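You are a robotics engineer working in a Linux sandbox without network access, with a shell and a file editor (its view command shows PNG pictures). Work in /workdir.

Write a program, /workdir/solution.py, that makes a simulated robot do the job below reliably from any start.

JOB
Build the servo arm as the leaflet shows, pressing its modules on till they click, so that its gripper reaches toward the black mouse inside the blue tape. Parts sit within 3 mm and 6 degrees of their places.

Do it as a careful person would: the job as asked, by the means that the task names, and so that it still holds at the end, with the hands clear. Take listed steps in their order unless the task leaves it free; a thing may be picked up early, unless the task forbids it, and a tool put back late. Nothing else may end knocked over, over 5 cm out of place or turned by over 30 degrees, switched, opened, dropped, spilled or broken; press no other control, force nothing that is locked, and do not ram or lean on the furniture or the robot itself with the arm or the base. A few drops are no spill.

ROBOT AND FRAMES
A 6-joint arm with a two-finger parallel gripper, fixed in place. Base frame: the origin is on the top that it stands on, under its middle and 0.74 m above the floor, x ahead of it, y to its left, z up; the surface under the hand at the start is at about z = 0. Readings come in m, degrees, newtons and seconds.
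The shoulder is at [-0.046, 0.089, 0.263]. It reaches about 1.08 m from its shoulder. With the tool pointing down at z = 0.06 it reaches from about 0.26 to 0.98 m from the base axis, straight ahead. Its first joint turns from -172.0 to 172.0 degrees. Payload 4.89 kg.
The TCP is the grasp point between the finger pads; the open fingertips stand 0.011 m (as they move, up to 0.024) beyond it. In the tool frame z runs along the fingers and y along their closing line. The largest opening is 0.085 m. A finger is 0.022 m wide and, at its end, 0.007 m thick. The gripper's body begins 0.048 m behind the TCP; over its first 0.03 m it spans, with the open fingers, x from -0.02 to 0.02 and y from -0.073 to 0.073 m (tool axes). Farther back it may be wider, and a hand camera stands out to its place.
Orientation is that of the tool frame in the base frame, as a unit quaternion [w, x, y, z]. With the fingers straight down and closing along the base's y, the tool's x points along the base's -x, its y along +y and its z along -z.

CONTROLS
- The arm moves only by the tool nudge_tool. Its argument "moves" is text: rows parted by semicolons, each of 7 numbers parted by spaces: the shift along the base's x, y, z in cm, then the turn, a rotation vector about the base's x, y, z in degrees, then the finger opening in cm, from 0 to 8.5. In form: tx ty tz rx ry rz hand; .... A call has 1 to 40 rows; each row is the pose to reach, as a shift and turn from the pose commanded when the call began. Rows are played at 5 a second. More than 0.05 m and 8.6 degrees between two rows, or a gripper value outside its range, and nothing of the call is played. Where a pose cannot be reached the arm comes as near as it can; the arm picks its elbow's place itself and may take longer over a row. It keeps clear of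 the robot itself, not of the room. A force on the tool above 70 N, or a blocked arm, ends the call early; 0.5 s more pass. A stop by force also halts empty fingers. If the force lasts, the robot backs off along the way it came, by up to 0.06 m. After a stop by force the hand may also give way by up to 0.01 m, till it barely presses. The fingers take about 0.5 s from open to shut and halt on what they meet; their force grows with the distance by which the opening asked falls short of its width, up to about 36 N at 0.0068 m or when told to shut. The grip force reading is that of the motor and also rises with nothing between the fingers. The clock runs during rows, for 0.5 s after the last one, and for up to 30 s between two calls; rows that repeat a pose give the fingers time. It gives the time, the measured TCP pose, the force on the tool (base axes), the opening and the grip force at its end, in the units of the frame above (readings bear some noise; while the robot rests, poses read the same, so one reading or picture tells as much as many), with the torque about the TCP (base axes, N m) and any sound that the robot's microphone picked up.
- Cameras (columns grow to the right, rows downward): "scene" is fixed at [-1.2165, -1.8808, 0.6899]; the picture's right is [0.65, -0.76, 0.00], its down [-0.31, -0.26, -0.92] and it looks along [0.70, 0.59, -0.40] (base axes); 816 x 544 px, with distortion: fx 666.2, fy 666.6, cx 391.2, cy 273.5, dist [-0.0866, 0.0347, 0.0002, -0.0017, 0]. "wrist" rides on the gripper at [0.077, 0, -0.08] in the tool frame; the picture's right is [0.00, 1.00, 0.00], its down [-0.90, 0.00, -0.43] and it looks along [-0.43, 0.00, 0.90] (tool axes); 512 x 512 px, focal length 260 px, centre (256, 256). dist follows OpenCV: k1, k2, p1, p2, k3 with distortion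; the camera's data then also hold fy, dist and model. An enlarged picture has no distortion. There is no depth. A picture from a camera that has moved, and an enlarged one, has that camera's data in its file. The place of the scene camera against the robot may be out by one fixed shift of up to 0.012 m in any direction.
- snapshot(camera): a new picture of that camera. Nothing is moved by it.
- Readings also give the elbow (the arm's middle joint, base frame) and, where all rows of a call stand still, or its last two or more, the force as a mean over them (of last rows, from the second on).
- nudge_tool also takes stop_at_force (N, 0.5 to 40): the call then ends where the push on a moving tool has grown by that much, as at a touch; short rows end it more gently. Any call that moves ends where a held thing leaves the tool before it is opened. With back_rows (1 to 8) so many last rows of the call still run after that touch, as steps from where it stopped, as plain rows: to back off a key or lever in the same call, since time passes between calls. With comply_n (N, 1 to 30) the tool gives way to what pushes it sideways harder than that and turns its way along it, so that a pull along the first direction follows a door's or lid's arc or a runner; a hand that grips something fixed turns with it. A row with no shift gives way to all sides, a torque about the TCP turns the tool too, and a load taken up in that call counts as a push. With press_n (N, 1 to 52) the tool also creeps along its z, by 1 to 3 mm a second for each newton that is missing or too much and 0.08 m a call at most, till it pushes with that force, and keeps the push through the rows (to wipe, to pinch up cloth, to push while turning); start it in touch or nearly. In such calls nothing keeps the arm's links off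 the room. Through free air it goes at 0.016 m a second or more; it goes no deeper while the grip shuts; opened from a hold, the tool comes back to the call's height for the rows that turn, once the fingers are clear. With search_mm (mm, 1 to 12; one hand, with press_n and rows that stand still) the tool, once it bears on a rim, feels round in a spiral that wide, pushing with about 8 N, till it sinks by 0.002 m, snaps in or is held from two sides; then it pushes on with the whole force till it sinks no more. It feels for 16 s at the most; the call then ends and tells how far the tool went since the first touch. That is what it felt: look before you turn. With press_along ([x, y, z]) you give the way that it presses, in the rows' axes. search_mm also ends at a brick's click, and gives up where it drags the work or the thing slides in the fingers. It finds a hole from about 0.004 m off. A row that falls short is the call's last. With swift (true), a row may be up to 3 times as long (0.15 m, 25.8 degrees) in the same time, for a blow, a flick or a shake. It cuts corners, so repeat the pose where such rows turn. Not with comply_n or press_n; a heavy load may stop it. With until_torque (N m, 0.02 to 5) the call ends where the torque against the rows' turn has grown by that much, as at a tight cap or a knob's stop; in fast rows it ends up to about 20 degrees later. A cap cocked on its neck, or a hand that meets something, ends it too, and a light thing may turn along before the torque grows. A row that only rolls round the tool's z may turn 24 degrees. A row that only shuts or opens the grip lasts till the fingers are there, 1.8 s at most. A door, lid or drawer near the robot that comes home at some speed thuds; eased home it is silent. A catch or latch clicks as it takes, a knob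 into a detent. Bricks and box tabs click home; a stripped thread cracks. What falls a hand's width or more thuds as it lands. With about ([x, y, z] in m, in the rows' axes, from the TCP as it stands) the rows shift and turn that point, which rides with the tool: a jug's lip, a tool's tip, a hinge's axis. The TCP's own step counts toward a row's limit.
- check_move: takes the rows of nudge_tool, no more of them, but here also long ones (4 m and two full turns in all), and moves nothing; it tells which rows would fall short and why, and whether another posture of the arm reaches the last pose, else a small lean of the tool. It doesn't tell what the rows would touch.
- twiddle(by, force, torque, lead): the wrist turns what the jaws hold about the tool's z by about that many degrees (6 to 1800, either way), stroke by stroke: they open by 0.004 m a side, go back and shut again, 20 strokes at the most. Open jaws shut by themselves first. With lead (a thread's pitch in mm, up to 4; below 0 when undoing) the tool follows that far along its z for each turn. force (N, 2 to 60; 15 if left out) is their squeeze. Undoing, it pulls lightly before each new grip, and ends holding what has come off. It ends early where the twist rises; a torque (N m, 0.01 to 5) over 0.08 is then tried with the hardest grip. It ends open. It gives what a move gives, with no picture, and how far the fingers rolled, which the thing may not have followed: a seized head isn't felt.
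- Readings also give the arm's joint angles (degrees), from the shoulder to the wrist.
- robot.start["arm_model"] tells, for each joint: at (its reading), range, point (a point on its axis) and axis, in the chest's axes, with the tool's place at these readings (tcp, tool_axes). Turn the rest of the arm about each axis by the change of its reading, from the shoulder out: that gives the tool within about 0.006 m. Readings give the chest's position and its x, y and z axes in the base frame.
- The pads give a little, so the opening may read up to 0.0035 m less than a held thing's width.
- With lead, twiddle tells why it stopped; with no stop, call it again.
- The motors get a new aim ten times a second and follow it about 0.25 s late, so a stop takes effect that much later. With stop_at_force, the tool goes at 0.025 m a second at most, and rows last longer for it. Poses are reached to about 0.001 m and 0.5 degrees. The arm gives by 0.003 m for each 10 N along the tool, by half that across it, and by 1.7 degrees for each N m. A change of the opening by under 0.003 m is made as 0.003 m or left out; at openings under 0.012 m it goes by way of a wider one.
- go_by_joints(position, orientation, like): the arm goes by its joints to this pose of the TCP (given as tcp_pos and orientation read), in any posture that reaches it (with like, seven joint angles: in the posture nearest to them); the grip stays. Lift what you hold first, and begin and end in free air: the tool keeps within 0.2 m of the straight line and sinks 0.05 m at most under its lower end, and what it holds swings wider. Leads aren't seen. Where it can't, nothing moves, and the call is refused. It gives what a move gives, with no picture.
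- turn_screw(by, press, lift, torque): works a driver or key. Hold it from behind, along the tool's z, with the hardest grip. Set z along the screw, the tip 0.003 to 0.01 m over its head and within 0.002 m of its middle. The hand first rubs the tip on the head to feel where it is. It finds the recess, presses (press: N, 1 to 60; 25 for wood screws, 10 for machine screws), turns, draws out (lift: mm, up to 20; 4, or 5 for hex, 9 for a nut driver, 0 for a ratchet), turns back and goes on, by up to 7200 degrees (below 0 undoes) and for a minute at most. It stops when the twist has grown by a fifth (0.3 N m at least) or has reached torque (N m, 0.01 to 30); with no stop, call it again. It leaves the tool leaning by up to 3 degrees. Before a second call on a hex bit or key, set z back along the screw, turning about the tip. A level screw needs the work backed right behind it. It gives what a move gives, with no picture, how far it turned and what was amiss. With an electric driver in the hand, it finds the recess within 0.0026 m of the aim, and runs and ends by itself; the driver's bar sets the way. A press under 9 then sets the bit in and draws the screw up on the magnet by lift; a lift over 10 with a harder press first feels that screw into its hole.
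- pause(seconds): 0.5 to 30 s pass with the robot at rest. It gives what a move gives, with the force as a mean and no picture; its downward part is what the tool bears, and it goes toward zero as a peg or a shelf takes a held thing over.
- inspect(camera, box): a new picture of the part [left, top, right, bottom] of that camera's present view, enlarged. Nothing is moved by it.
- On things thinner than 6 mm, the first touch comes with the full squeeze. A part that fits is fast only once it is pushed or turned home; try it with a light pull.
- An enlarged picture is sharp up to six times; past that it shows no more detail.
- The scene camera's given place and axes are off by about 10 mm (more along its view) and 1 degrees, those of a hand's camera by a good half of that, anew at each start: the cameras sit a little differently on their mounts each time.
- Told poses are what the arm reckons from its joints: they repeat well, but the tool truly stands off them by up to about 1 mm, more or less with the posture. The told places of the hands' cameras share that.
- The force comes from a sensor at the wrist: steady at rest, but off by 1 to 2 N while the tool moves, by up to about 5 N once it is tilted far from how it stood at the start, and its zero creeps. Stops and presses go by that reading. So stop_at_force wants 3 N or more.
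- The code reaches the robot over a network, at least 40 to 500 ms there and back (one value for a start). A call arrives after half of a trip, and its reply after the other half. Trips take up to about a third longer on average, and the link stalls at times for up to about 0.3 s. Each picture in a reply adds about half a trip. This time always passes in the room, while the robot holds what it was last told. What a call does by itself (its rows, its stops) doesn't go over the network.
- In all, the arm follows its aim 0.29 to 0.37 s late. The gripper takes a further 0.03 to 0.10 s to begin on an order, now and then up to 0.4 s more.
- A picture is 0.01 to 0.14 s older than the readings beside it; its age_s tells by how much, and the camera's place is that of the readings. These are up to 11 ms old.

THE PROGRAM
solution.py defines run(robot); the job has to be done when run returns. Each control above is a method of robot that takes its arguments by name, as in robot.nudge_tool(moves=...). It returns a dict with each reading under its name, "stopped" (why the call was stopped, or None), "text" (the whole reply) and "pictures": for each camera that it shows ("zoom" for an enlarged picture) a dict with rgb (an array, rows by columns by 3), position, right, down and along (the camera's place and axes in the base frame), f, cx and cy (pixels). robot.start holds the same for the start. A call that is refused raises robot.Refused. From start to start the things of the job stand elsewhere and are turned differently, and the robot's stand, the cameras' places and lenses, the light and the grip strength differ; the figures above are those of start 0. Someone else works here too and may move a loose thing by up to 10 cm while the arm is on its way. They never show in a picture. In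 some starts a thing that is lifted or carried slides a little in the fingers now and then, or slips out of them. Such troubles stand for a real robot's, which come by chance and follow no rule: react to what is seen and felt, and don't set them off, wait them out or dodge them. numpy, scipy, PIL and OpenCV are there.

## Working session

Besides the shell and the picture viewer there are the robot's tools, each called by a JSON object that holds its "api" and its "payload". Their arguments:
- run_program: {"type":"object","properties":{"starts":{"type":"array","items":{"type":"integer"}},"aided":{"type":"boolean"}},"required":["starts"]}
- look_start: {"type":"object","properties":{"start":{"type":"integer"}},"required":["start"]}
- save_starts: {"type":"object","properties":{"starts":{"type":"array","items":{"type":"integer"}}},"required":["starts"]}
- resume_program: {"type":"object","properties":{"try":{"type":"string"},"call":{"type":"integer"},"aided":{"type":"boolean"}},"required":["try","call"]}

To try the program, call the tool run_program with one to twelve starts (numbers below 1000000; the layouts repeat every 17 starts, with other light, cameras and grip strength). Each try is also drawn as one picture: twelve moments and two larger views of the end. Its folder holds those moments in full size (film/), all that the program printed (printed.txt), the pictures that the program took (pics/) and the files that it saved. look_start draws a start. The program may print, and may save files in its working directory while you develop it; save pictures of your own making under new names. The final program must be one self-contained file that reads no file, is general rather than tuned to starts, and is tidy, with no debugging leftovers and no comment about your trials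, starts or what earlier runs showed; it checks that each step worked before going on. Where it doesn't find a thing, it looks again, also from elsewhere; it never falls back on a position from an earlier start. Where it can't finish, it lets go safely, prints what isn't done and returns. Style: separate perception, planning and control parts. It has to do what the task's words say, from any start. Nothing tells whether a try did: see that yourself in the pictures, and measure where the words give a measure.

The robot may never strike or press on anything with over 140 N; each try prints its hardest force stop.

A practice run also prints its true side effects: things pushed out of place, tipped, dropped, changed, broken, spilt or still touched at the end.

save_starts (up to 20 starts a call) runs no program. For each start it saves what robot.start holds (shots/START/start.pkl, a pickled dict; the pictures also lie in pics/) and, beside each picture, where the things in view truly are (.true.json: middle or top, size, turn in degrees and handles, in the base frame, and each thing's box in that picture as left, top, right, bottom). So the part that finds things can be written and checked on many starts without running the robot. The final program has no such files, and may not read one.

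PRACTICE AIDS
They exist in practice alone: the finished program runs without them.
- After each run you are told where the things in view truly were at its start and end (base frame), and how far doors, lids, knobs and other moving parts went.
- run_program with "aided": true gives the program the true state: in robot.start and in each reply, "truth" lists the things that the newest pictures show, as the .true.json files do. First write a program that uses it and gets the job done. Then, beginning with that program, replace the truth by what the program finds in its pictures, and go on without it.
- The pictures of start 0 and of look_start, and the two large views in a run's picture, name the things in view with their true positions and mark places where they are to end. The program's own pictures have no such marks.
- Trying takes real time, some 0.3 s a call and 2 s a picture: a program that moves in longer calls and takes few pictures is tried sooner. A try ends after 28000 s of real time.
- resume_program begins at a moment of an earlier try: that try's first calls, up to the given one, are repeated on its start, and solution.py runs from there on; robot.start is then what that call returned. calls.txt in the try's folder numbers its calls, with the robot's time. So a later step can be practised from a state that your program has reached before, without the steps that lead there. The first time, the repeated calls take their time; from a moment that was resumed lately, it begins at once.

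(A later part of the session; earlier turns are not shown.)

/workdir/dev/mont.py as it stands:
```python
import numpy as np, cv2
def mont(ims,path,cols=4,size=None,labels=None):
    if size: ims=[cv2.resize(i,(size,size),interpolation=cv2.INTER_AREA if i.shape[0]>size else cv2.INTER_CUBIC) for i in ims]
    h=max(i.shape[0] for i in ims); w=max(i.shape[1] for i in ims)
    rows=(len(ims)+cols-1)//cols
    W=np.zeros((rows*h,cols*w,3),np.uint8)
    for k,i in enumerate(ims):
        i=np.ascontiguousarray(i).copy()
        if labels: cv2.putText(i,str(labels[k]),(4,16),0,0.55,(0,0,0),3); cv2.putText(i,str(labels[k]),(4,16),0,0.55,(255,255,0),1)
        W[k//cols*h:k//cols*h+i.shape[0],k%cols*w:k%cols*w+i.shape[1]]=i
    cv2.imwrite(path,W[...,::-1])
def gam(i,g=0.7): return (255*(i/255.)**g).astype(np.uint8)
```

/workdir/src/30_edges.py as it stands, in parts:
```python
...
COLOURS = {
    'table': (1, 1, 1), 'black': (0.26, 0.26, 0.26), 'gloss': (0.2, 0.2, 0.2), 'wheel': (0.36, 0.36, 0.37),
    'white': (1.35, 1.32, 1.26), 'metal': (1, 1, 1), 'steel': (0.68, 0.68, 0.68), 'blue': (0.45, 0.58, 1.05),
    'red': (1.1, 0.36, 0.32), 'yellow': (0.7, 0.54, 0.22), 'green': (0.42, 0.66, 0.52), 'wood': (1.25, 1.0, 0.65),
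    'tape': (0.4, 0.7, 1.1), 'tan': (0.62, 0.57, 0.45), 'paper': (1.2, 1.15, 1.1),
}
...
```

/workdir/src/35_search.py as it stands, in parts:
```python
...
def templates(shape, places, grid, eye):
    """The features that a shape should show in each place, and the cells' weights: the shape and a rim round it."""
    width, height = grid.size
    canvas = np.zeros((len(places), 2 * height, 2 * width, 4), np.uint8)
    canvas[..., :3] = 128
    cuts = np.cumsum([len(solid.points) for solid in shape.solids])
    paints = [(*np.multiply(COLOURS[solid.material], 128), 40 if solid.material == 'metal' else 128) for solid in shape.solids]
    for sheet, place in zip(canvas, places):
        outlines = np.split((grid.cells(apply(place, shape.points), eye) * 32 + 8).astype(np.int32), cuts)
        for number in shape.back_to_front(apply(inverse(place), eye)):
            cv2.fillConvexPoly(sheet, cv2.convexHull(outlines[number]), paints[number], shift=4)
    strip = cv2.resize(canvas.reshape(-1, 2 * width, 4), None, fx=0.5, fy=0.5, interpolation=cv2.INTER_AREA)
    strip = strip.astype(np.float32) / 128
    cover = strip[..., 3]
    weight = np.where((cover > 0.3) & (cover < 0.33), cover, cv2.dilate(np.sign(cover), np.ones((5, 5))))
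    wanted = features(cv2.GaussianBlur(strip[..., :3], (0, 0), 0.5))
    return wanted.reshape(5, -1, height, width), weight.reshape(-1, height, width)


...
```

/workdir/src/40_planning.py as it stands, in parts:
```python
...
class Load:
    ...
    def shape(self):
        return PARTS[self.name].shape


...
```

```bash
cd /workdir && cat src/37_survey.py src/40_planning.py
```

```text
LEAST_MERIT = 0.55


def bare_table(view):
    """For each pixel: whether it shows bare table, and whether it shows anything but the hand."""
    shrink = min(1.0, 290 / view.focal)
    ratios = cv2.resize(view.smooth, None, fx=shrink, fy=shrink, interpolation=cv2.INTER_AREA) / view.lens.table
    found = features(ratios.astype(np.float32))
    busy = ((found[:3] ** 2).sum(0) > 0.2) | ((found[3:] ** 2).sum(0) > 0.1)
    busy = cv2.morphologyEx(busy.astype(np.float32), cv2.MORPH_CLOSE, np.ones((7, 7)))
    return np.dstack([1 - cv2.resize(busy, tuple(view.size)), np.ones(view.size[::-1], np.float32)]) * view.free_of_hand[..., None]


class Relief:
    """How high things may stand on each cell of the table: up to where the views see bare table past them."""

    LEVELS = np.arange(4.0, 280, 8)

    def __init__(self, grid, views):
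        self.grid = grid
        masks = [bare_table(view) for view in views]
        standing = np.ones(grid.size[::-1], bool)
        self.height = np.zeros(standing.shape)
        self.hint = np.zeros(standing.shape, bool)
        for level in self.LEVELS:
            bare, seen = np.moveaxis(sum(grid.raised(level).gather(view, mask) for view, mask in zip(views, masks)), 2, 0)
            standing &= (seen > 0.5) & (bare < np.maximum(0.3 * seen, 0.5))
            self.height[standing] = level + 4
            if level < 120:
                self.hint |= standing | ((seen > 2.5) & (bare < (0.45 if level < 20 else 0.25) * seen))
            if level == self.LEVELS[0]:
                self.bare = (seen > 0.5) & ~standing
        solid = cv2.morphologyEx(self.bare.astype(np.uint8), cv2.MORPH_OPEN, np.ones((9, 9)))
        labels, count = ndimage.label(solid)
        largest = labels == 1 + np.argmax(ndimage.sum(solid, labels, range(1, count + 1))) if count else solid
        self.table = np.zeros(standing.shape, np.uint8)
        if largest.any():
            cv2.fillConvexPoly(self.table, cv2.convexHull(cv2.findNonZero(largest.astype(np.uint8))), 1)

    def under(self, things, margin):
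        """The cells under some things, or within a margin of them."""
        mask = np.zeros(self.table.shape, np.uint8)
        for shape, place in things:
            for solid in shape.solids:
                corners = np.round(self.grid.cells(apply(place, solid.points)) * 16).astype(np.int32)
                cv2.fillConvexPoly(mask, cv2.convexHull(corners), 1, shift=4)
        return ndimage.distance_transform_edt(1 - mask) * self.grid.cell <= margin if mask.any() else mask > 0

    def spots(self, things, spacing=24.0):
        """Points that cover what stands free on the table and is none of the given things."""
        hint = (self.hint & (self.table > 0) & ~self.under(things, 8.0)).astype(np.uint8)
        hint = cv2.morphologyEx(hint, cv2.MORPH_CLOSE, np.ones((4, 4)))
        depth = ndimage.distance_transform_edt(hint) * self.grid.cell
        near_bare = ndimage.distance_transform_edt(~self.bare) * self.grid.cell < 30
        merit = np.where(near_bare & (depth > 5), cv2.GaussianBlur(depth, (0, 0), 1.5), 0)
        found = []
        while merit.any():
            row, column = np.unravel_index(merit.argmax(), merit.shape)
            found.append(self.grid.points(column, row))
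            cv2.circle(merit, (int(column), int(row)), int(max(spacing, depth[row, column] + 6) / self.grid.cell), 0, -1)
        return found

    def clutter(self, things):
        """Points on the surface of all that is none of the given things."""
        unknown = ((self.height > 0) & (self.table > 0) & ~self.under(things, 12.0)).astype(np.uint8)
        height = self.height * cv2.morphologyEx(unknown, cv2.MORPH_OPEN, np.ones((3, 3)))
        filled = self.LEVELS[:, None, None] < height
        level, row, column = np.nonzero(filled & ~ndimage.binary_erosion(filled, border_value=1))
        return self.grid.points(column, row) + np.outer(self.LEVELS[level] + 4, Z)


def best_views(views, spot, count, margin=30.0):
    """The views that look down on a spot most steeply and show a margin round it."""
    ring = np.add(spot, [margin * heading(a) + (0, 0, 20) for a in range(0, 360, 90)])
    shown = [view.sample(view.free_of_hand, view.pixels(ring)[None]).ravel() * view.holds(view.pixels(ring)) for view in views]
    merits = [unit(view.frame[:3, 3] - spot)[2] + share.mean() - 0.12 * np.linalg.norm(view.frame[:3, 3] - spot) / view.focal
              for view, share in zip(views, shown)]
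    return [views[k] for k in np.argsort(merits)[::-1][:count] if shown[k].mean() > 0.7]


def could_be(shape, seen):
    """Whether some features hold the hues and the darkness that a shape needs."""
    materials = {solid.material for solid in shape.solids}
    dark, warm, verdant = seen[:3]
    amounts = {'blue': warm < -0.5, 'red': (warm > 0.4) & (verdant < -0.15), 'green': verdant > 0.25,
               'wood': warm > 0.5, 'gloss': dark > 0.5, 'black': dark > 0.3}
    return all(amounts[material].sum() >= 4 for material in materials & amounts.keys())


def polish(shape, place, views, others=()):
    """Fits a standing shape's edges and judges the result: (merit, pose)."""
    spot = np.r_[apply(place, shape.middle)[:2], views[0].lens.floor]
    views = best_views(views, spot, 4)
    if not views:
        return 0.0, place
    fitted = fit_pose(shape, place, views, reaches=(3.5, 2.5, 1.5, 1), others=others)
    alike = match(views, shape, [shifted(fitted.place, -spot)], spot, 0)[0][0]
    return 0.6 * alike + 0.4 * np.nan_to_num(fitted.support, nan=0.3).mean(), fitted.place


def recognise(kinds, spots, views, known=()):
    """Finds standing things at some spots. The kinds map a name to (shape, period); gives (merit, pose) by name."""
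    guesses = {name: [] for name in kinds}
    for spot in spots:
        chosen = best_views(views, spot, 2)
        if not chosen:
            continue
        for name, (shape, period) in kinds.items():
            seen = features_on(Grid.about(pose(spot), shape.radius + 20, 2.0), chosen[0])[0]
            if could_be(shape, seen):
                guesses[name].append(max(match(chosen, shape, upright(shape, period), spot, 20), key=first))
    polished = []
    for name, (shape, _) in kinds.items():
        tried = []
        for alike, place in sorted(guesses[name], key=first, reverse=True):
            if alike > 0.35 and len(tried) < 3 and all(difference(place, other)[0] > 8 for other in tried):
                tried.append(place)
                polished.append((*polish(shape, place, views, known), name))
    found = {}
    for merit, place, name in sorted(polished, key=first, reverse=True):
        taken = [(kinds[other][0], there) for other, (_, there) in found.items()] + list(known)
        if merit > LEAST_MERIT and name not in found and not overlaps(kinds[name][0], place, taken):
            found[name] = merit, place
    return found, polished


def overlaps(shape, place, things):
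    own = apply(place, surface(shape))
    return any(other.gap(apply(inverse(there), own)).min() < -2 for other, there in things
               if np.linalg.norm(apply(there, other.middle) - apply(place, shape.middle)) < other.radius + shape.radius)


def find_leaflets(views, board):
    """Finds the sloping sheets behind the board: the planes on which their print looks alike from all views."""
    low, ridge = LEAFLET.low[1], LEAFLET.points[LEAFLET.points[:, 2].argmax()]
    slope = np.degrees(np.arctan2(ridge[2], ridge[1] - low))
    greys = [np.log(view.smooth.mean(2) + 10) for view in views]
    prints = [np.dstack([np.tanh(5 * (cv2.GaussianBlur(grey, (0, 0), view.focal / 220) - cv2.GaussianBlur(grey, (0, 0), view.focal / 50))),
                         np.ones_like(grey)]) * view.free_of_hand[..., None] for view, grey in zip(views, greys)]
    cell, width = 5.0, int((LEAFLET.high[0] - LEAFLET.low[0]) / 5.0)
    tries = []
    for yaw, foot in itertools.product(np.arange(-8, 9, 2), np.arange(120, 380, 5)):
        base = board @ pose((0, foot, 0), yaw=yaw)
        grid = Grid(base @ pose((-1000, 0, 0), turn((slope, 0, 0))), cell, (340, 36))
        laid = np.array([grid.gather(view, image) for view, image in zip(views, prints)])
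        count = laid[..., 1].sum(0)
        agreed = (laid[..., 0].sum(0) ** 2 - (laid[..., 0] ** 2).sum(0)) / (count * (count - 1) + 4)
        profile = np.convolve(np.sqrt(np.maximum(agreed.mean(0), 0)), np.ones(width) / width, 'same')
        for column in np.flatnonzero(profile == ndimage.maximum_filter(profile, width)):
            tries.append((profile[column], base @ pose((column * cell - 1000, -low, 0))))
    found = []
    for merit, place in sorted(tries, key=first, reverse=True):
        if merit > 0.19 and all(abs((inverse(other) @ place)[0, 3]) > 0.9 * width * cell for other in found):
            near = sorted(views, key=lambda view: np.linalg.norm((view.frame - place)[:2, 3]))[:12]
            place = fit_pose(LEAFLET, place, near, (0.01, 4, 0.2, 0.05, 0.05, 1.5), (8, 5, 3), axes=place[:3, :3]).place
            slid = [place @ pose((shift, 0, 0)) for shift in np.arange(-30, 31, 2.0)]
            found.append(max(slid, key=lambda there: np.nanmean([support(view, LEAFLET, there) for view in near] + [0])))
    return found


# ======================================================================================
# Planning
# ======================================================================================

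class Kinematics:
    """The arm's joint angles and links for a tool pose, with the elbow up and the wrist down."""

    def __init__(self, start):
        model = start['arm_model']
        points, axes = np.array(model['point']) * 1000, np.array(model['axis'])
        side = axes[1]
        self.shoulder = np.array(start['chest position']) * 1000 + points[0]
        self.offset = (points[6] - points[0]) @ side
        self.upper, self.fore = (np.linalg.norm(np.cross(points[b] - points[a], side)) for a, b in ((1, 3), (3, 4)))
        self.wrist = abs((points[6] - points[4]) @ axes[5])
        self.hand = (np.array(model['tcp']) * 1000 - points[5]) @ axes[6]
        self.limits = np.delete(np.array(model['range']), 2, axis=0) + [3, -3]
        self.limits[1, 0] = -13         # the elbow stays out of the space behind the robot
        self.limits[2] = (9, 157)
        self.limits[4] = (25, 155)

    def solve(self, tool):
        """Joint angles and the links as (end, end, radius); None where the pose is out of reach."""
        along = tool[:3, 2]
        centre = tool[:3, 3] - self.hand * along
        x, y, _ = centre - self.shoulder
        if np.hypot(x, y) < self.offset + 12:
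            return None
        swing = np.degrees(np.arctan2(y, x) - np.arcsin(self.offset / np.hypot(x, y)))
        ahead, side = heading(swing), heading(swing + 90)
        stub = unit(np.array([-along[2] * side[1], along[2] * side[0], along[0] * side[1] - along[1] * side[0]]))
        knuckle = centre - self.wrist * stub
        out, up = (knuckle - self.shoulder) @ ahead, knuckle[2] - self.shoulder[2]
        cosine = (out ** 2 + up ** 2 - self.upper ** 2 - self.fore ** 2) / (2 * self.upper * self.fore)
        if abs(cosine) > 1:
            return None
        bend = np.arccos(cosine)
        lean = np.arctan2(out, up) - np.arctan2(self.fore * np.sin(bend), self.upper + self.fore * cosine)
        pitch = lean + bend - np.arctan2(-stub[2], stub @ ahead)
        roll = np.arctan2(tool[:3, 1] @ stub, -tool[:3, 0] @ stub)
        joints = np.r_[swing, np.degrees([lean, bend, pitch, np.arccos(np.clip(along @ side, -1, 1)), roll])]
        if (joints < self.limits[:, 0]).any() or (joints > self.limits[:, 1]).any():
            return None
        elbow = self.shoulder + self.upper * (ahead * np.sin(lean) + np.array(Z) * np.cos(lean))
        aside = self.offset * side
        links = [(self.shoulder + aside, elbow + aside, 62), (elbow, elbow + aside, 62), (elbow, knuckle - aside, 50),
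                 (knuckle - aside - 20 * side, knuckle, 46), (knuckle - 25 * stub, centre, 44),
                 (centre - 25 * along, centre + 90 * along, 44)]
        return joints, links

    def reaches(self, tool):
        return self.solve(tool) is not None

    def coordinates(self, tool):
        """Bearing, radius, height, lean (x, y) and yaw; the yaw follows the last joint's winding."""
        x, y, _ = tool[:3, 3] - self.shoulder
        along = tool[:3, 2]
        lean = unit([along[1], -along[0], 0]) * np.degrees(np.arccos(np.clip(-along[2], -1, 1)))
        bearing, yaw = np.degrees(np.arctan2(y, x)), yaw_of(turn(-lean) @ tool[:3, :3] @ DOWNWARD)
        solved = self.solve(tool)
        wound = solved[0][0] - solved[0][5] if solved else bearing
        return np.array([bearing, np.hypot(x, y), tool[2, 3], lean[0], lean[1], wound + wrap(yaw - wound)])

    def tool_at(self, values):
        bearing, radius, height, lean_x, lean_y, yaw = values
        place = np.r_[self.shoulder[:2] + radius * heading(bearing)[:2], height]
        return pose(place, turn((lean_x, lean_y, 0)) @ turn((0, 0, yaw)) @ DOWNWARD)


@dataclass
class Scene:
    """What the robot knows of the table."""
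    board: np.ndarray = None
    table: float = 0.0
    loose: dict = field(default_factory=dict)       # name of a part: its pose
    built: dict = field(default_factory=dict)       # name of a part: its pose on the board
    fixtures: list = field(default_factory=list)    # (shape, pose)
    clutter: np.ndarray = field(default_factory=lambda: np.zeros((0, 3)))

    def seat(self, name):
        return self.board @ pose(PARTS[name].seat)

    def things(self, without=None):
        """All known things as (shape, pose)."""
        found = [(PARTS[name].shape, place) for name, place in self.loose.items() if name != without]
        found += [(PARTS[name].shape, self.board @ place) for name, place in self.built.items() if name != without]
        return found + self.fixtures + ([] if self.board is None else [(BOARD, self.board)])

    def cloud(self, without=None):
        return np.concatenate([apply(place, surface(shape)) for shape, place in self.things(without)] + [self.clutter])


def box_gaps(boxes, points):
    """The least distance from each box to some points."""
    if not len(points):
        return np.full(len(boxes), np.inf)
    outside = np.maximum(boxes[:, None, 0] - points, points - boxes[:, None, 1])
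    return (np.sqrt((np.maximum(outside, 0) ** 2).sum(2)) + np.minimum(outside.max(2), 0)).min(1)


CORNERS = np.array(list(itertools.product((0, 1), repeat=3)))


def lowest(boxes, frame):
    return apply(frame, boxes[:, CORNERS, np.arange(3)])[..., 2].min()


@dataclass
class Load:
    """A part in the fingers."""
    name: str
    pinch: Pinch
    hold: np.ndarray        # the part's pose in the tool's frame

    @property
    def shape(self):
        return PARTS[self.name].shape


class Space:
    """Tells how far the hand, its load and the arm keep from the things on the table."""

    def __init__(self, kinematics, scene, without=None):
        self.kinematics, self.table = kinematics, scene.table
        self.points = scene.cloud(without)
        tall = self.points[self.points[:, 2] > 45]
        self.tall = tall[np.unique(np.round(tall / 10), axis=0, return_index=True)[1]]

    def near(self, boxes, frame, within):
        local = apply(inverse(frame), self.points)
        close = ((local > boxes[:, 0].min(0) - within) & (local < boxes[:, 1].max(0) + within)).all(1)
        return min(box_gaps(boxes, local[close]).min(), within)

    def room(self, tool, opening, load=None, within=30.0):
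        """The least gap, counted up to a limit; below zero where the pose is blocked or out of reach."""
        solved = self.kinematics.solve(tool)
        if solved is None:
            return -100.0
        boxes = hand_boxes(opening)
        if lowest(boxes[:2], tool) < self.table + 1.2:
            return -100.0
        gap = min(self.near(boxes[:6], tool, within), self.near(boxes[6:], tool, within),
                  lowest(boxes[4:], tool) - self.table)
        for first, second, radius in solved[1]:
            gap = min(gap, min(first[2], second[2]) - radius - self.table)
            if len(self.tall) and min(first[2], second[2]) - radius - within < self.tall[:, 2].max():
                share = np.clip((self.tall - first) @ (second - first) / ((second - first) ** 2).sum(), 0, 1)
                nearest = np.linalg.norm(self.tall - first - share[:, None] * (second - first), axis=1).min()
                gap = min(gap, nearest - radius - 6)
        if load is not None:
            gap = min(gap, self.near(load.shape.bounds, tool @ load.hold, within))
        return gap

    def room_along(self, tools, opening, load=None, needed=-99.0):
        least = np.inf
        for tool in tools:
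            least = min(least, self.room(tool, opening, load))
            if least < needed:
                break
        return least


def straight(first, second, spacing=20.0):
    """Poses on the straight way between two poses, without the first."""
    shift, spin = second[:3, 3] - first[:3, 3], turn_of(second[:3, :3] @ first[:3, :3].T)
    count = int(max(np.linalg.norm(shift) / spacing, np.linalg.norm(spin) / 6)) + 1
    return [pose(first[:3, 3] + shift * k / count, turn(spin * k / count) @ first[:3, :3]) for k in range(1, count + 1)]


def arc(kinematics, first, second, height):
    """Poses that rise to a height, swing over and sink again; lower where the reach demands it."""
    start, goal = kinematics.coordinates(first), kinematics.coordinates(second)
    change = goal - start
    length = np.hypot(np.radians(change[0]) * max(start[1], goal[1]), change[1])
    count = int(max(length / 22, (abs(change[5]) + np.hypot(*change[3:5])) / 6)) + 1
    corners = []
    for share in np.linspace(0, 1, count + 1):
        values = start + share * change
        for level in np.r_[np.arange(height, min(start[2], goal[2]), -12.0), values[2]]:
            tool = kinematics.tool_at(np.r_[values[:2], level, values[3:]])
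            if kinematics.reaches(tool):
                corners.append(tool)
                break
        else:
            return None
    corners = [first] + corners + [second]
    return [tool for a, b in zip(corners, corners[1:]) if max(difference(a, b)) > 0.01 for tool in straight(a, b, 25)] or [second]


def route(space, first, second, opening, load=None, margin=22.0):
    """The lowest way between two poses that keeps a margin, or else the roomiest; None if all are blocked."""
    ends = min(space.room(first, opening, load), space.room(second, opening, load))
    needed = min(margin, ends - 1.5)
    best, best_room = None, min(3.0, needed - 1)
    floor = max(first[2, 3], second[2, 3])
    for height in floor + np.array([0, 25, 50, 80, 115, 150, 200, 260, 330]):
        tools = arc(space.kinematics, first, second, height)
        if tools is None:
            continue
        between = [tool for tool in tools if min(np.linalg.norm((tool - end)[:2, 3]) for end in (first, second)) > 35]
        room = space.room_along(tools, opening, load, best_room)
        if room >= needed and space.room_along(between, opening, load, margin) >= margin:
            return tools
        if room > best_room:
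            best, best_room = tools, room
    return best


def attitude(yaw, toward=0.0, lean=0.0):
    """The tool's axes: turned by a yaw, and leaning so that the fingers point toward a bearing."""
    return turn(heading(toward - 90) * lean) @ turn((0, 0, yaw)) @ DOWNWARD


def look_pose(lens, target, axes, distance):
    """The tool's pose from which the camera sees a point straight along the fingers, clear of them."""
    return pose(np.asarray(target) - axes[:, 2] * distance - axes @ lens.mount[:3, 3], axes)


def pinch_pose(pinch, place, flip, lean=0.0, slide=0.0, lift=0.0):
    """The tool's pose for a pinch on a part; None unless the fingers would close level."""
    closing = place[:3, :3] @ np.array(pinch.closing, float) * flip
    if abs(closing[2]) > 0.3:
        return None
    along = turn(closing * lean) @ unit(-np.array(Z) + closing * closing[2])
    frame = pose(apply(place, pinch.point), np.c_[np.cross(closing, along), closing, along])
    return shifted(frame @ pose((slide, 0, pinch.depth - tip_reach(pinch.width))), (0, 0, lift))


@dataclass
class Pick:
    """How to take a part: the tool's pose, the opening on the way in, and the gap that leaves."""
    load: Load
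    tool: np.ndarray
    opening: float
    room: float

    def hover(self, distance):
        return self.tool @ pose((0, 0, -distance))


def plan_pick(space, name, place, pinch, tool):
    """The best opening for taking a part with the tool at a pose; None if the hand has no room."""
    if tool is None or not space.kinematics.reaches(tool):
        return None
    own = apply(inverse(tool) @ place, surface(PARTS[name].shape))
    best = None
    for extra in (18, 12, 8, 5):
        opening = min(pinch.width + extra, FULL_OPENING)
        swept = hand_boxes(opening)
        swept[:, 0, 2] -= 60
        self_gap = min(box_gaps(swept, own).min(), box_gaps(hand_boxes(pinch.width)[2:], own).min() + 1.5)
        if self_gap < 1.5:
            continue
        way = [tool @ pose((0, 0, -back)) for back in (0, 15, 35, 60)]
        room = min(space.room_along(way, opening, needed=1.0), space.room(tool, pinch.width), extra / 2)
        if room > 1.0 and (best is None or room > best.room):
            best = Pick(Load(name, pinch, inverse(tool) @ place), tool, opening, room)
        if room >= extra / 2:
            break
    return best


def plan_seating(space, scene, name):
    """Takes and seats a part with the tool upright: the pick and the part's pose on the board, or None."""
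    part, place = PARTS[name], scene.loose[name]
    if place[2, 2] < 0.98:
        return None
    options = []
    for rank, pinch in enumerate(pinch for pinch in part.pinches if pinch.seats):
        for flip, spin in itertools.product((1, -1), np.arange(0, 360, part.period) if part.period < 180 else (0,)):
            if flip < 0 and part.period < 180:
                continue
            start = place @ pose(yaw=spin)
            pick = plan_pick(space, name, start, pinch, pinch_pose(pinch, start, flip))
            if pick is None:
                continue
            for end_spin in np.arange(0, 360, max(part.period, 90)):
                seat = pose(part.seat, yaw=end_spin)
                tool = scene.board @ seat @ inverse(pick.load.hold)
                room = space.room_along([shifted(tool, (0, 0, up)) for up in (0, 20, 50)], pinch.width + 8, needed=0.8)
                if room < 0.8:
                    continue
                rolls = [space.kinematics.solve(t)[0][5] for t in (pick.tool, tool)]
                wide = space.room(shifted(tool, (0, 0, 45)), pinch.width + 8)
                cost = (-min(pick.room, 7) - 0.5 * min(room, 4) - 0.1 * wide + abs(rolls[0] - rolls[1]) / 200
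                        + sum(max(abs(roll) - 160, 0) for roll in rolls) / 2 + (1.5 * rank if len(part.pinches) < 8 else 0))
                if part.keyed_unseen:
                    cost += max(abs(rolls[1]) - 100, 0)
                options.append((cost, pick, seat))
    return min(options, key=lambda option: option[0])[1:] if options else None
```

```bash
cd /workdir && cat src/50_control.py dev/lib.py dev/collect.py dev/t6.py dev/aided.py
```

```text
# ======================================================================================
# Control
# ======================================================================================

GIVE = 0.37                 # mm by which the arm yields to each newton along the tool


class Trouble(Exception):
    """A step did not go as planned."""


class Arm:
    """Moves the tool and takes pictures."""

    def __init__(self, robot):
        self.robot = robot
        self.lens = Lens()
        self.opening = FULL_OPENING         # as last asked for
        self.camera_offsets = []
        self.note(robot.start)
        self.aim = self.tool

    def note(self, reply):
        w, x, y, z = reply['orientation']
        self.tool = pose(np.array(reply['tcp_pos']) * 1000, Rotation.from_quat([x, y, z, w]).as_matrix())
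        self.width = reply['width'] * 1000
        self.force = np.array(reply['ft_force'])
        self.reply = reply
        return reply

    def rows(self, tools):
        """Poses as the text of rows."""
        rows, spin = [], np.zeros(3)
        for tool in tools:
            short = turn_of(tool[:3, :3] @ self.aim[:3, :3].T)
            spin = min((short, short - 360 * unit(short)), key=lambda way: np.linalg.norm(way - spin))
            rows.append(np.r_[(tool[:3, 3] - self.aim[:3, 3]) / 10, spin, self.opening / 10])
        return '; '.join(' '.join(f'{value:.3f}' for value in row) for row in rows)

    def can_follow(self, tools):
        """Asks the robot whether it could go through the poses."""
        some = tools[::-1][::len(tools) // 40 + 1][::-1]
        return 'fall short' not in self.robot.check_move(moves=self.rows(some))['text']

    def play(self, tools, opening=None, **options):
        """Plays poses as rows, in one call."""
        self.opening = self.opening if opening is None else float(np.clip(opening, 0, FULL_OPENING))
        reply = self.note(self.robot.nudge_tool(moves=self.rows(tools), **options))
        if 'press_n' in options:
            self.aim = self.tool @ pose((0, 0, -GIVE * self.force @ self.tool[:3, 2]))
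        elif reply['stopped'] or difference(tools[-1], self.tool)[0] > 2:
            self.aim = shifted(self.tool, -GIVE * self.force * (np.linalg.norm(self.force) > 4))
        else:
            self.aim = blend(tools[-1], self.tool, 0.5)
        return reply

    def follow(self, tools, opening=None, speed=1.0):
        """Goes through the poses, starting and ending gently."""
        rows = pace([self.aim] + list(tools), speed)
        rows += [rows[-1]] * 2
        for first in range(0, len(rows), 40):
            reply = self.play(rows[first:first + 40], opening)
            if reply['stopped']:
                raise Trouble(f"the arm stopped on its way: {reply['stopped']}")
        if difference(rows[-1], self.tool)[0] > 2:
            self.play(straight(self.aim, rows[-1])[:38] + [rows[-1]] * 2)
        if difference(rows[-1], self.tool)[0] > 5:
            raise Trouble('the arm fell short of its aim')

    def move(self, tool, opening=None, speed=1.0):
        self.follow(straight(self.aim, tool), opening, speed)

    def feel(self, tool, force, spacing=5.0):
        """Goes straight to a pose unless the tool meets something; tells whether it did."""
        rows = straight(self.aim, tool, spacing)
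        return bool(self.play(rows[:39] + [rows[:39][-1]], stop_at_force=force)['stopped'])

    def ease(self):
        """Takes the push off the tool."""
        for _ in range(3):
            if -self.force @ self.tool[:3, 2] < 3:
                break
            self.play([self.tool] * 3)

    def fingers(self, opening, rows=3):
        return self.play([self.aim] * rows, opening)

    def view(self, points=None, pad=1.25, window=None):
        """A picture; enlarged on the given points or window, if any."""
        if points is not None:
            whole = self.robot.start['pictures']['wrist']
            pixels = View(whole, self.tool, self.width, self.lens).pixels(points)
            side = whole['rgb'].shape[0]
            low, high = np.clip(pixels.min(0), 0, side), np.clip(pixels.max(0), 0, side)
            size = int(np.clip((high - low).max() * pad, side / 5, side - 2))
            left, top = np.clip((low + high - size) / 2, 0, side - size)
            window = (left, top, left + size, top + size)
        if window is None:
            picture = self.robot.snapshot(camera='wrist')['pictures']['wrist']
        else:
            picture = self.robot.inspect(camera='wrist', box=[int(v) for v in window])['pictures']['zoom']
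        axes = Rotation.from_matrix(np.c_[picture['right'], picture['down'], picture['along']]).as_matrix()
        told = pose(np.array(picture['position']) * 1000, axes) @ inverse(TOLD_MOUNT)
        self.camera_offsets.append(told[:3, 3] - self.tool[:3, 3])
        told = shifted(told, -np.mean(self.camera_offsets, axis=0))
        return View(picture, blend(self.tool, told, 0.5), self.width, self.lens)


def blend(first, second, share):
    step = turn_of(second[:3, :3] @ first[:3, :3].T)
    return pose(first[:3, 3] + share * (second - first)[:3, 3], turn(step * share) @ first[:3, :3])


def pace(tools, speed):
    """Rows along a path, within the limits of a row and slower at both ends."""
    efforts = [max(shift / 44, spin / 8) / speed for shift, spin in map(difference, tools, tools[1:])]
    marks = np.r_[0, np.cumsum(efforts)] + np.arange(len(tools)) * 1e-9
    count = int(np.ceil(marks[-1] + 1.2))
    steps = np.minimum(np.minimum(np.arange(1, count + 1), np.arange(count, 0, -1)) * 0.4, 1)
    while steps.sum() < marks[-1]:
        steps = np.insert(steps, len(steps) // 2, 1.0)
    places = np.interp(np.cumsum(steps) / steps.sum() * marks[-1], marks, np.arange(len(tools)))
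    return [blend(tools[min(int(at), len(tools) - 2)], tools[min(int(at), len(tools) - 2) + 1],
                  at - min(int(at), len(tools) - 2)) for at in places]
import glob,pickle,sys,json,re
import numpy as np,cv2
sys.path.insert(0,'/workdir/dev')
from mont import *
exec(''.join(open(f).read() for f in sorted(glob.glob('/workdir/src/[1-6]*.py'))))
np.set_printoptions(suppress=True,precision=2,linewidth=200)
NAMES={'arm battery':'battery','black mouse':'mouse','servo controller':'controller','red stop button':'stop button','blue elbow servo':'elbow servo','forearm tube':'forearm','small gripper':'gripper','white camera':'camera'}
def load(run):
    L=pickle.load(open(f'/workdir/runs/{run}/log.pkl','rb')); lens=Lens()
    for l in L:
        if l['tag']=='mount': lens.mount=l['mount']
    for l in L:
        if 'rgb' in l: l['v']=View(dict(rgb=l['rgb'],f=l['f'],cx=l['c'][0],cy=l['c'][1]),l['tool'],l['w'],lens)
    return L,lens
def wire(v,things,img=None,col=(0,255,0),k=1):
    im=cv2.resize(v.rgb if img is None else img,None,fx=k,fy=k,interpolation=cv2.INTER_CUBIC) if img is None else img
    for sh,T in things:
        for s in sh.solids:
            for e in s.edges:
                P=apply(T,e)
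                if (apply(inverse(v.frame),P)[:,2]<5).any(): continue
                p=(v.pixels(P)+.5)*k-.5; cv2.line(im,tuple((p[0]*16).astype(int)),tuple((p[1]*16).astype(int)),col,1,cv2.LINE_AA,4)
    return im
def dots(v,sh,T,others=(),k=1,img=None,col=(0,255,0)):
    im=cv2.resize(v.rgb,None,fx=k,fy=k,interpolation=cv2.INTER_CUBIC) if img is None else img
    o=outline(v,sh,T,others)
    for p in (o.pixels+.5)*k-.5: cv2.circle(im,tuple((p*16).astype(int)),14,col,-1,cv2.LINE_AA,4)
    return im
def start_of(s): return pickle.load(open(f'/workdir/shots/{s}/start.pkl','rb'))
def layout(s):
    out={}; on=False
    for line in open('/workdir/layouts.txt'):
        m=re.match(r'\s*(?:start|==)?\s*(\d+)\b',line)
        if not line.startswith('    '): on=bool(m) and int(m.group(1))==s; continue
        m=re.match(r'\s+(.+?)\s+(\[.*?\]) (\[.*?\]) (\S+)',line)
        if on and m: out[NAMES.get(m.group(1),m.group(1))]=(np.array(json.loads(m.group(2)))*1000,np.array(json.loads(m.group(3)))*1000,float(m.group(4)))
    return out
def tpose(o,shape): return pose((o[0][0],o[0][1],0),yaw=o[2])@pose((-shape.middle[0],-shape.middle[1],0))
def truth_of(L):
    T=[l for l in L if l['tag']=='truth'][0]['truth']
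    sh=lambda n: PARTS[n].shape if n in PARTS else STAND if 'stand' in n else LEAFLET if 'leaflet' in n else BOARD if 'base board' in n else None
    return {n:tpose((np.array(o['centre'])*1000,0,o['yaw']),sh(n)) for n,o in T.items() if sh(n)}
def show(f):
    f=np.moveaxis(f,0,-1)
    return np.hstack([np.clip(128+np.dstack([f[...,1]*.8-f[...,2]*.4,f[...,2]*.8,-f[...,1]*.8-f[...,2]*.4])*127-f[...,:1]*128,0,255),np.clip(128+127*np.dstack([f[...,3],f[...,4],-f[...,3]]),0,255)]).astype(np.uint8)

import pickle
NAMES={'arm battery':'battery','black mouse':'mouse','servo controller':'controller','red stop button':'stop button','blue elbow servo':'elbow servo','forearm tube':'forearm','small gripper':'gripper','white camera':'camera'}
def truth_pose(o,shape): return pose((o['centre'][0]*1000,o['centre'][1]*1000,0),yaw=o['yaw'])@pose((-shape.middle[0],-shape.middle[1],0))
def run(robot):
    np.set_printoptions(suppress=True,precision=2,linewidth=200)
    arm=Arm(robot); kin=Kinematics(robot.start); scene=Scene(); LOG=[]; TR={}
    def truth(rep):
        for o in rep.get('truth',[]) or []: TR[NAMES.get(o['name'],o['name'])]=o
        return rep
    ins=robot.inspect; sn=robot.snapshot
    robot.inspect=lambda **k: truth(ins(**k)); robot.snapshot=lambda **k: truth(sn(**k))
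    def view(tag,pts=None,window=None,**k):
        v=arm.view(pts,window=window); LOG.append(dict(tag=tag,rgb=v.rgb,f=v.focal,c=v.centre+0.5,tool=v.tool,w=v.opening,**k)); return v
    def go(t):
        if not kin.reaches(t): return False
        w=arc(kin,arm.aim,t,max(arm.aim[2,3],t[2,3]))
        if w is None or min(lowest(hand_boxes(85),x) for x in w)<285 or not arm.can_follow(w): print('no way',w is None); return False
        arm.follow(w,85); return True
    def bearing(p): return np.degrees(np.arctan2(*(p-kin.shoulder)[1::-1]))
    truth(robot.start)
    try:
        c0=kin.coordinates(arm.aim); c0[1]=max(c0[1],465); c0[2]=380; arm.move(kin.tool_at(c0))
        for b in (0,):
            go(pose(np.r_[kin.shoulder[:2]+465*heading(b)[:2],420],attitude(b,b,0))); view('first')
        B=truth_pose(TR['arm base board'],BOARD); c=B[:3,3]; br=bearing(c); vs=[]
        for yaw,toward,lean in ((0,0,0),(0,0,18),(70,90,25),(130,0,5),(-70,-110,20),(-150,0,0)):
            t=look_pose(arm.lens,c,attitude(br+yaw,br+toward,lean),440)
            if not go(t): print('skip',yaw); continue
            vs.append(view('cal',apply(B,BOARD.points)))
        bs=[fit_pose(BOARD,B,[v],(20,20,20,.1,.1,5),(18,14,10,7,5,3,2)).place for v in vs]
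        s=calibrate(arm.lens,vs,guess_mount(arm.lens,vs,bs)); B=s.place
        print('board',B[:3,3],yaw_of(B),turn_of(B),s.support,'mount',arm.lens.mount[:3,3])
        LOG.append(dict(tag='mount',mount=arm.lens.mount,board=B))
        for i,x in enumerate((-400,-200,0,200,400)):
            for y in (-200,0,200)[::1 if i%2 else -1]:
                c=apply(B,(x,y,0)); br=bearing(c)
                if np.hypot(*(c-kin.shoulder)[:2])<170: continue
                for lean in (0,10,-10,20,-20,30,-30,40):
                    t=look_pose(arm.lens,c,attitude(br+(100 if y<0 else -100 if y>0 else 100),br,lean),470/np.cos(np.radians(lean))**.7)
                    if go(t): break
                else: print('skip',x,y); continue
                view('wide'); view('survey',window=(120,0,392,272))
    finally:
        LOG.append(dict(tag='truth',truth=TR)); pickle.dump(LOG,open('log.pkl','wb'))
exec(open('/workdir/dev/lib.py').read())
import time
ims=[]
for r in sys.argv[1:]:
    L,lens=load(r); TR=truth_of(L); B=[l['board'] for l in L if l['tag']=='mount'][0]
    V=[l['v'] for l in L if l['tag']=='survey']; W=[l['v'] for l in L if l['tag']=='wide']; lens.table=table_colour(V)
    t=time.time(); F=find_leaflets(V+W,B); print(r,'leaf',round(time.time()-t),[((inverse(B)@T)[:2,3].round(),yaw_of(inverse(B)@T).round(1)) for T in F],{n:((inverse(B)@T)[:2,3].round(),yaw_of(inverse(B)@T).round(1)) for n,T in TR.items() if 'leaf' in n})
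    t=time.time(); R=Relief(Grid.about(B,(660,440),4.0),V+W)
    known=[(BOARD,B)]+[(LEAFLET,T) for T in F]
    sp=[p for p in R.spots(known) if 200<np.hypot(p[0]-60,p[1])<1130]; print(len(sp),time.time()-t); t=time.time()
    kinds={n:(p.shape,p.period) for n,p in PARTS.items()}; kinds['wooden gripper stand']=(STAND,180)
    found,pol=recognise(kinds,sp,V+W,known); print(time.time()-t)
    for n in kinds:
        if n not in found: print('  MISSING',n,[round(m,2) for m,_,k in pol if k==n]); continue
        m,T=found[n]; print(f'  {n:15s} {m:.2f}',*(((T-TR[n])[:2,3].round(1),round(wrap(yaw_of(T)-yaw_of(TR[n]),kinds[n][1]),1)) if n in TR else ()),[round(a,2) for a,P,k in pol if k==n and difference(P,T)[0]>3])
    im=cv2.applyColorMap(np.clip(R.height*1.5,0,255).astype(np.uint8),cv2.COLORMAP_JET)[...,::-1].copy(); im[R.bare]=(200,200,200); im[R.bare&R.hint]=(255,200,255); im[R.table==0]//=2
    C=R.clutter(known+[(kinds[n][0],T) for n,(m,T) in found.items()]); c=R.grid.cells(C).round().astype(int); im[c[:,1],c[:,0],1]=0; print('clutter',len(C))
    for p in R.grid.cells(np.array(sp)): cv2.circle(im,tuple(p.round().astype(int)),1,(0,0,0),-1)
    ims.append(cv2.resize(im[::-1],None,fx=2.4,fy=2.4,interpolation=cv2.INTER_NEAREST))
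mont(ims,'/workdir/pics/a.png',2)

import pickle
NAMES={'arm battery':'battery','black mouse':'mouse','servo controller':'controller','red stop button':'stop button','blue elbow servo':'elbow servo','forearm tube':'forearm','small gripper':'gripper','white camera':'camera'}
def truth_pose(o,shape): return pose((o['centre'][0]*1000,o['centre'][1]*1000,0),yaw=o['yaw'])@pose((-shape.middle[0],-shape.middle[1],0))
def run(robot):
    np.set_printoptions(suppress=True,precision=2,linewidth=200)
    arm=Arm(robot); kin=Kinematics(robot.start); scene=Scene(); LOG=[]; TR={}
    def truth(rep):
        for o in rep.get('truth',[]) or []: TR[NAMES.get(o['name'],o['name'])]=o
    ins=robot.inspect; 
    def insp(**k):
        r=ins(**k); truth(r); return r
    robot.inspect=insp
    def view(tag,pts=None,**k):
        v=arm.view(pts); LOG.append(dict(tag=tag,rgb=v.rgb,f=v.focal,c=v.centre+0.5,tool=v.tool,w=v.opening,**k)); return v
    def go(tool,opening,load=None,without=None):
        w=route(Space(kin,scene,without),arm.aim,tool,opening,load)
        if w is None: raise Trouble('no route')
        arm.follow(w,opening if load is None else None)
    def say(tag):
        r=arm.reply; t=[l for l in r['text'].split('\n') if not any(l.startswith(k) for k in ('mean f','time_s','tcp_pos','orient','ft_','width','grip_f','joint','elbow','chest'))]
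        print('   ',tag,'t',r['time_s'],arm.tool[:3,3],'F',r['ft_force'],r['ft_torque'],'w',round(arm.width,1),r['grip_force'],t)
    truth(robot.start)
    try:
        arm.move(shifted(arm.aim,(0,0,400-arm.aim[2,3])))
        for b in (30,0,-30):
            go(kin.tool_at([b,560,400,0,0,b]),85); truth(robot.snapshot(camera='wrist'))
        print(sorted(TR))
        scene.board=truth_pose(TR['arm base board'],BOARD)
        scene.fixtures=[(STAND,truth_pose(TR['wooden gripper stand'],STAND))]+[(LEAFLET,truth_pose(TR[n],LEAFLET)) for n in('arm leaflet','board leaflet') if n in TR]
        for n in PARTS: scene.loose[n]=truth_pose(TR[n],PARTS[n].shape)
        vs=[]; by=yaw_of(scene.board)
        for az,el in ((0,85),(0,55),(70,55),(110,80),(-60,60),(-120,75)):
            t=look_pose(arm.lens,scene.board[:3,3],by+az,el,370)
            if Space(kin,scene).room(t,85)<20: continue
            go(t,85); vs.append(view('cal',apply(scene.board,BOARD.points)))
        bs=[fit_pose(BOARD,scene.board,[v],(20,20,20,.1,.1,5),(18,14,10,7,5,3,2)).place for v in vs]
        s=calibrate(arm.lens,vs,guess_mount(arm.lens,vs,bs)); scene.board=s.place; scene.table=s.place[2,3]
        print('board',s.place[:3,3],yaw_of(s.place),turn_of(s.place),s.support,'mount',arm.lens.mount[:3,3])
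        LOG.append(dict(tag='mount',mount=arm.lens.mount,board=scene.board))
        for w in (0,85):
            arm.fingers(w,5); view('fingers',apply(arm.tool,[[0,-w/2-15,25],[0,w/2+15,-20],[-11,0,-20],[11,0,25]]))
        for x,y in ((-330,-130),(-330,120),(-60,130),(-60,-170),(230,-170),(230,120),(420,100),(420,-170)):
            c=apply(scene.board,(x,y,0)); br=np.degrees(np.arctan2(c[1],c[0]))
            for el in (85,75,65,55):
                t=look_pose(arm.lens,c,br,el,460)
                if Space(kin,scene).room(t,85)>25: break
            else: continue
            go(t,85); view('survey'); view('survey',c+np.array([[150,150,0],[-150,-150,0],[150,-150,0],[-150,150,0]]))
        for n,part in PARTS.items():
            print('==',n); sh=part.shape
            scene.loose[n]=shifted(scene.loose[n],(0,0,scene.table))
            plan=plan_seating(Space(kin,scene,n),scene,n)
            if plan is None: print('no plan'); continue
            pick,seat=plan; T=pick.tool@pick.load.hold
            go(pick.hover(60),pick.opening)
            v=view('hover',apply(T,sh.points),name=n,T=T); s=fit_pose(sh,T,[v],others=scene.things(n)); print('  seen',s.place[:3,3]-T[:3,3],wrap(yaw_of(s.place)-yaw_of(T)),s.support,'room',pick.room,pick.opening,pick.load.pinch)
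            T=s.place if n!='stop button' else pose(s.place[:3,3],T[:3,:3]); tool=T@inverse(pick.load.hold); load=pick.load
            arm.move(tool@pose((0,0,-25))); arm.feel(tool,8); say('down')
            arm.fingers(0,4); say('shut')
            load.hold=inverse(arm.tool)@T; load.hold[1,3]=(inverse(tool)@T)[1,3]
            view('grip',apply(arm.tool@load.hold,sh.points),name=n,T=arm.tool@load.hold)
            del scene.loose[n]
            arm.move(shifted(arm.aim,(0,0,40))); say('lift')
            end=scene.board@seat@inverse(load.hold)
            go(shifted(end,(0,0,part.travel+40)),load.pinch.width,load); say('over')
            T=arm.tool@load.hold; v=view('over',np.r_[apply(T,sh.points),apply(scene.board@seat,sh.points)],name=n,T=T)
            s=fit_pose(sh,T,[v],(3,.3,1,.5,3,.5),axes=arm.tool[:3,:3]); d=inverse(arm.tool)@s.place; print('  in hand',d[:3,3]-load.hold[:3,3],turn_of(d[:3,:3]@load.hold[:3,:3].T),s.support)
            arm.move(shifted(end,(0,0,part.travel+4)),speed=.5); print('    end',end[:3,3])
            arm.feel(shifted(end,(0,0,-1)),5,1.5); say('touch %.1f'%(arm.tool[2,3]-end[2,3]))
            if part.clicks:
                if arm.tool[2,3]-end[2,3]>part.travel-3 and part.keyed_unseen:
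                    for a in range(1,10):
                        arm.play([pose(arm.aim[:3,3],turn((0,0,k))@arm.aim[:3,:3]) for k in (2,4,6,8,10,10)],press_n=6); say('twist %.1f'%(arm.tool[2,3]-end[2,3]))
                        if arm.tool[2,3]-end[2,3]<part.travel-3: break
                for f in (12,20,30):
                    r=arm.play([arm.aim]*6,press_n=f); say('press %d %.1f'%(f,arm.tool[2,3]-end[2,3]))
                    if 'click' in r['text']: break
                arm.ease(); say('ease')
            view('seated',apply(scene.board@seat,sh.points),name=n,T=scene.board@seat)
            arm.fingers(load.pinch.width+8); say('open')
            arm.move(shifted(arm.aim,(0,0,60)))
            scene.built[n]=seat; T=scene.board@seat
            v=view('after',apply(T,sh.points),name=n,T=T); s=fit_pose(sh,T,[v],others=scene.things(n)); print('  after',(inverse(T)@s.place)[:3,3],yaw_of(inverse(T)@s.place),s.support,TR[n]['centre'],TR[n]['yaw'],TR[n]['tilt'],TR[n]['foot_top_z'],apply(T,sh.middle))
    finally:
        pickle.dump(LOG,open('log.pkl','wb'))
```

```bash
cd /workdir && python - <<'E'
s=open('src/35_search.py').read()
s=s.replace("""paints = [(*np.multiply(COLOURS[solid.material], 128), 40 if solid.material == 'metal' else 128) for solid in shape.solids]""",
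"""paints = [[128.0 * value for value in COLOURS[solid.material]] + [40 if solid.material == 'metal' else 128]
              for solid in shape.solids]""")
open('src/35_search.py','w').write(s)
E
time python dev/t6.py 015_start15 016_start1 016_start2
```

```text
015_start15 leaf 8 [(array([-47., 299.]), np.float64(-2.2)), (array([-646.,  307.]), np.float64(0.2))] {'arm leaflet': (array([-47., 299.]), np.float64(-1.9))}
135 2.7234811782836914
46.51181221008301
  battery         0.85 [-0.   0.6] -0.1 [np.float64(0.6), np.float64(0.5)]
  mouse           0.91 [-0.6  0.4] -0.3 [np.float64(0.64), np.float64(0.63)]
  MISSING stop button [np.float64(0.52), np.float64(0.41), np.float64(0.41)]
  controller      0.82 [-0.2  0.7] 0.2 []
  base servo      0.91 [-0.3  0.1] -0.0 [np.float64(0.41), np.float64(0.45)]
  turntable       0.97 [-0.5  0.7] -0.7 [np.float64(0.58), np.float64(0.53)]
  shoulder servo  0.87 [0.1 0.3] -0.4 [np.float64(0.38), np.float64(0.37)]
  upper arm link  0.90 [-0.4  0.4] 0.2 [np.float64(0.5), np.float64(0.41)]
  elbow servo     0.79 [0.1 0.2] -0.5 [np.float64(0.51), np.float64(0.34)]
  forearm         0.61 [-0.4 -2.2] 2.2 [np.float64(0.47), np.float64(0.45)]
  counterweight   0.65 [-0.2  1.2] -0.1 [np.float64(0.43), 0.0]
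  wrist servo     0.89 [-0.6  1.4] 0.3 [np.float64(0.59), np.float64(0.57)]
  gripper         0.82 [-0.4  0. ] -0.0 [np.float64(0.37), np.float64(0.17)]
  camera          0.72 [0.  0.3] 0.1 [np.float64(0.45), np.float64(0.43)]
  wooden gripper stand 0.88 [-0.5 -0. ] 0.0 [np.float64(0.55), np.float64(0.38)]
clutter 13754
016_start1 leaf 8 [(array([-15., 318.]), np.float64(-0.3)), (array([-652.,  307.]), np.float64(0.2))] {'arm leaflet': (array([-15., 316.]), np.float64(0.2))}
101 2.7436110973358154
38.08031964302063
  battery         0.80 [-0.4 -0. ] -0.4 [np.float64(0.34)]
  mouse           0.90 [0.3 0.1] 0.3 [np.float64(0.59), np.float64(0.54)]
  MISSING stop button [np.float64(0.41), np.float64(0.48), np.float64(0.4)]
  controller      0.71 [-0.5  0.3] 0.1 []
  base servo      0.86 [-0.3  0.7] -0.5 [np.float64(0.46), np.float64(0.46)]
  turntable       0.89 [0.4 0. ] -1.3 [np.float64(0.55), np.float64(0.51)]
  shoulder servo  0.80 [ 0.1 -0. ] -0.8 [np.float64(0.3), np.float64(0.37)]
  upper arm link  0.86 [-0.2  0. ] 0.6 [np.float64(0.47), np.float64(0.38)]
  elbow servo     0.75 [ 0.5 -0.5] -0.0 [np.float64(0.27), np.float64(0.3)]
  forearm         0.57 [ 1.5 -5.3] 3.5 [0.0, np.float64(0.38)]
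  counterweight   0.73 [-0.1  0.4] -0.8 [np.float64(0.35), np.float64(0.43)]
  wrist servo     0.82 [ 0.7 -0.3] -0.7 [np.float64(0.51), np.float64(0.39)]
  gripper         0.83 [-0.3  0.6] 0.0 [np.float64(0.17), np.float64(0.19)]
  camera          0.76 [-0.1 -0.3] -0.6 [np.float64(0.41), np.float64(0.37)]
  wooden gripper stand 0.88 [-0.3  0.1] -0.2 [np.float64(0.27)]
clutter 10579
016_start2 leaf 8 [(array([ 18., 307.]), np.float64(1.1)), (array([-650.,  308.]), np.float64(0.1))] {'arm leaflet': (array([ 16., 308.]), np.float64(1.1))}
101 2.8951735496520996
38.87460231781006
  battery         0.85 [-0.3 -0.4] 0.2 [np.float64(0.62), np.float64(0.39)]
  mouse           0.91 [-0.1 -2. ] -0.1 [np.float64(0.52), np.float64(0.51)]
  MISSING stop button [np.float64(0.38), np.float64(0.48), np.float64(0.39)]
  controller      0.74 [ 0.4 -1.1] 0.4 []
  base servo      0.89 [-0.7 -0.8] 0.0 [np.float64(0.46), np.float64(0.37)]
  turntable       0.95 [-0.2 -1.4] -1.8 [np.float64(0.55), np.float64(0.51)]
  shoulder servo  0.78 [-0.9 -0.2] -0.5 [np.float64(0.41), np.float64(0.23)]
  upper arm link  0.83 [-0.8 -0.7] 0.7 [np.float64(0.31), np.float64(0.42)]
  elbow servo     0.74 [-0.9 -1. ] -0.0 [np.float64(0.3), np.float64(0.26)]
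  forearm         0.69 [-1.7  1.4] -2.3 [np.float64(0.5), np.float64(0.38)]
  counterweight   0.60 [-0.3 -0.8] -0.5 [np.float64(0.44)]
  wrist servo     0.83 [ 0.8 -0.8] 0.0 [np.float64(0.47), np.float64(0.43)]
  gripper         0.71 [-0.4  0. ] -0.7 [np.float64(0.22), np.float64(0.28)]
  camera          0.74 [ 0.6 -1.3] 0.3 [np.float64(0.38), np.float64(0.29)]
  wooden gripper stand 0.87 [ 0.3 -0.3] -0.0 [np.float64(0.62), np.float64(0.36)]
clutter 15201
real	2m37.554s
user	2m35.463s
sys	0m3.023s
```

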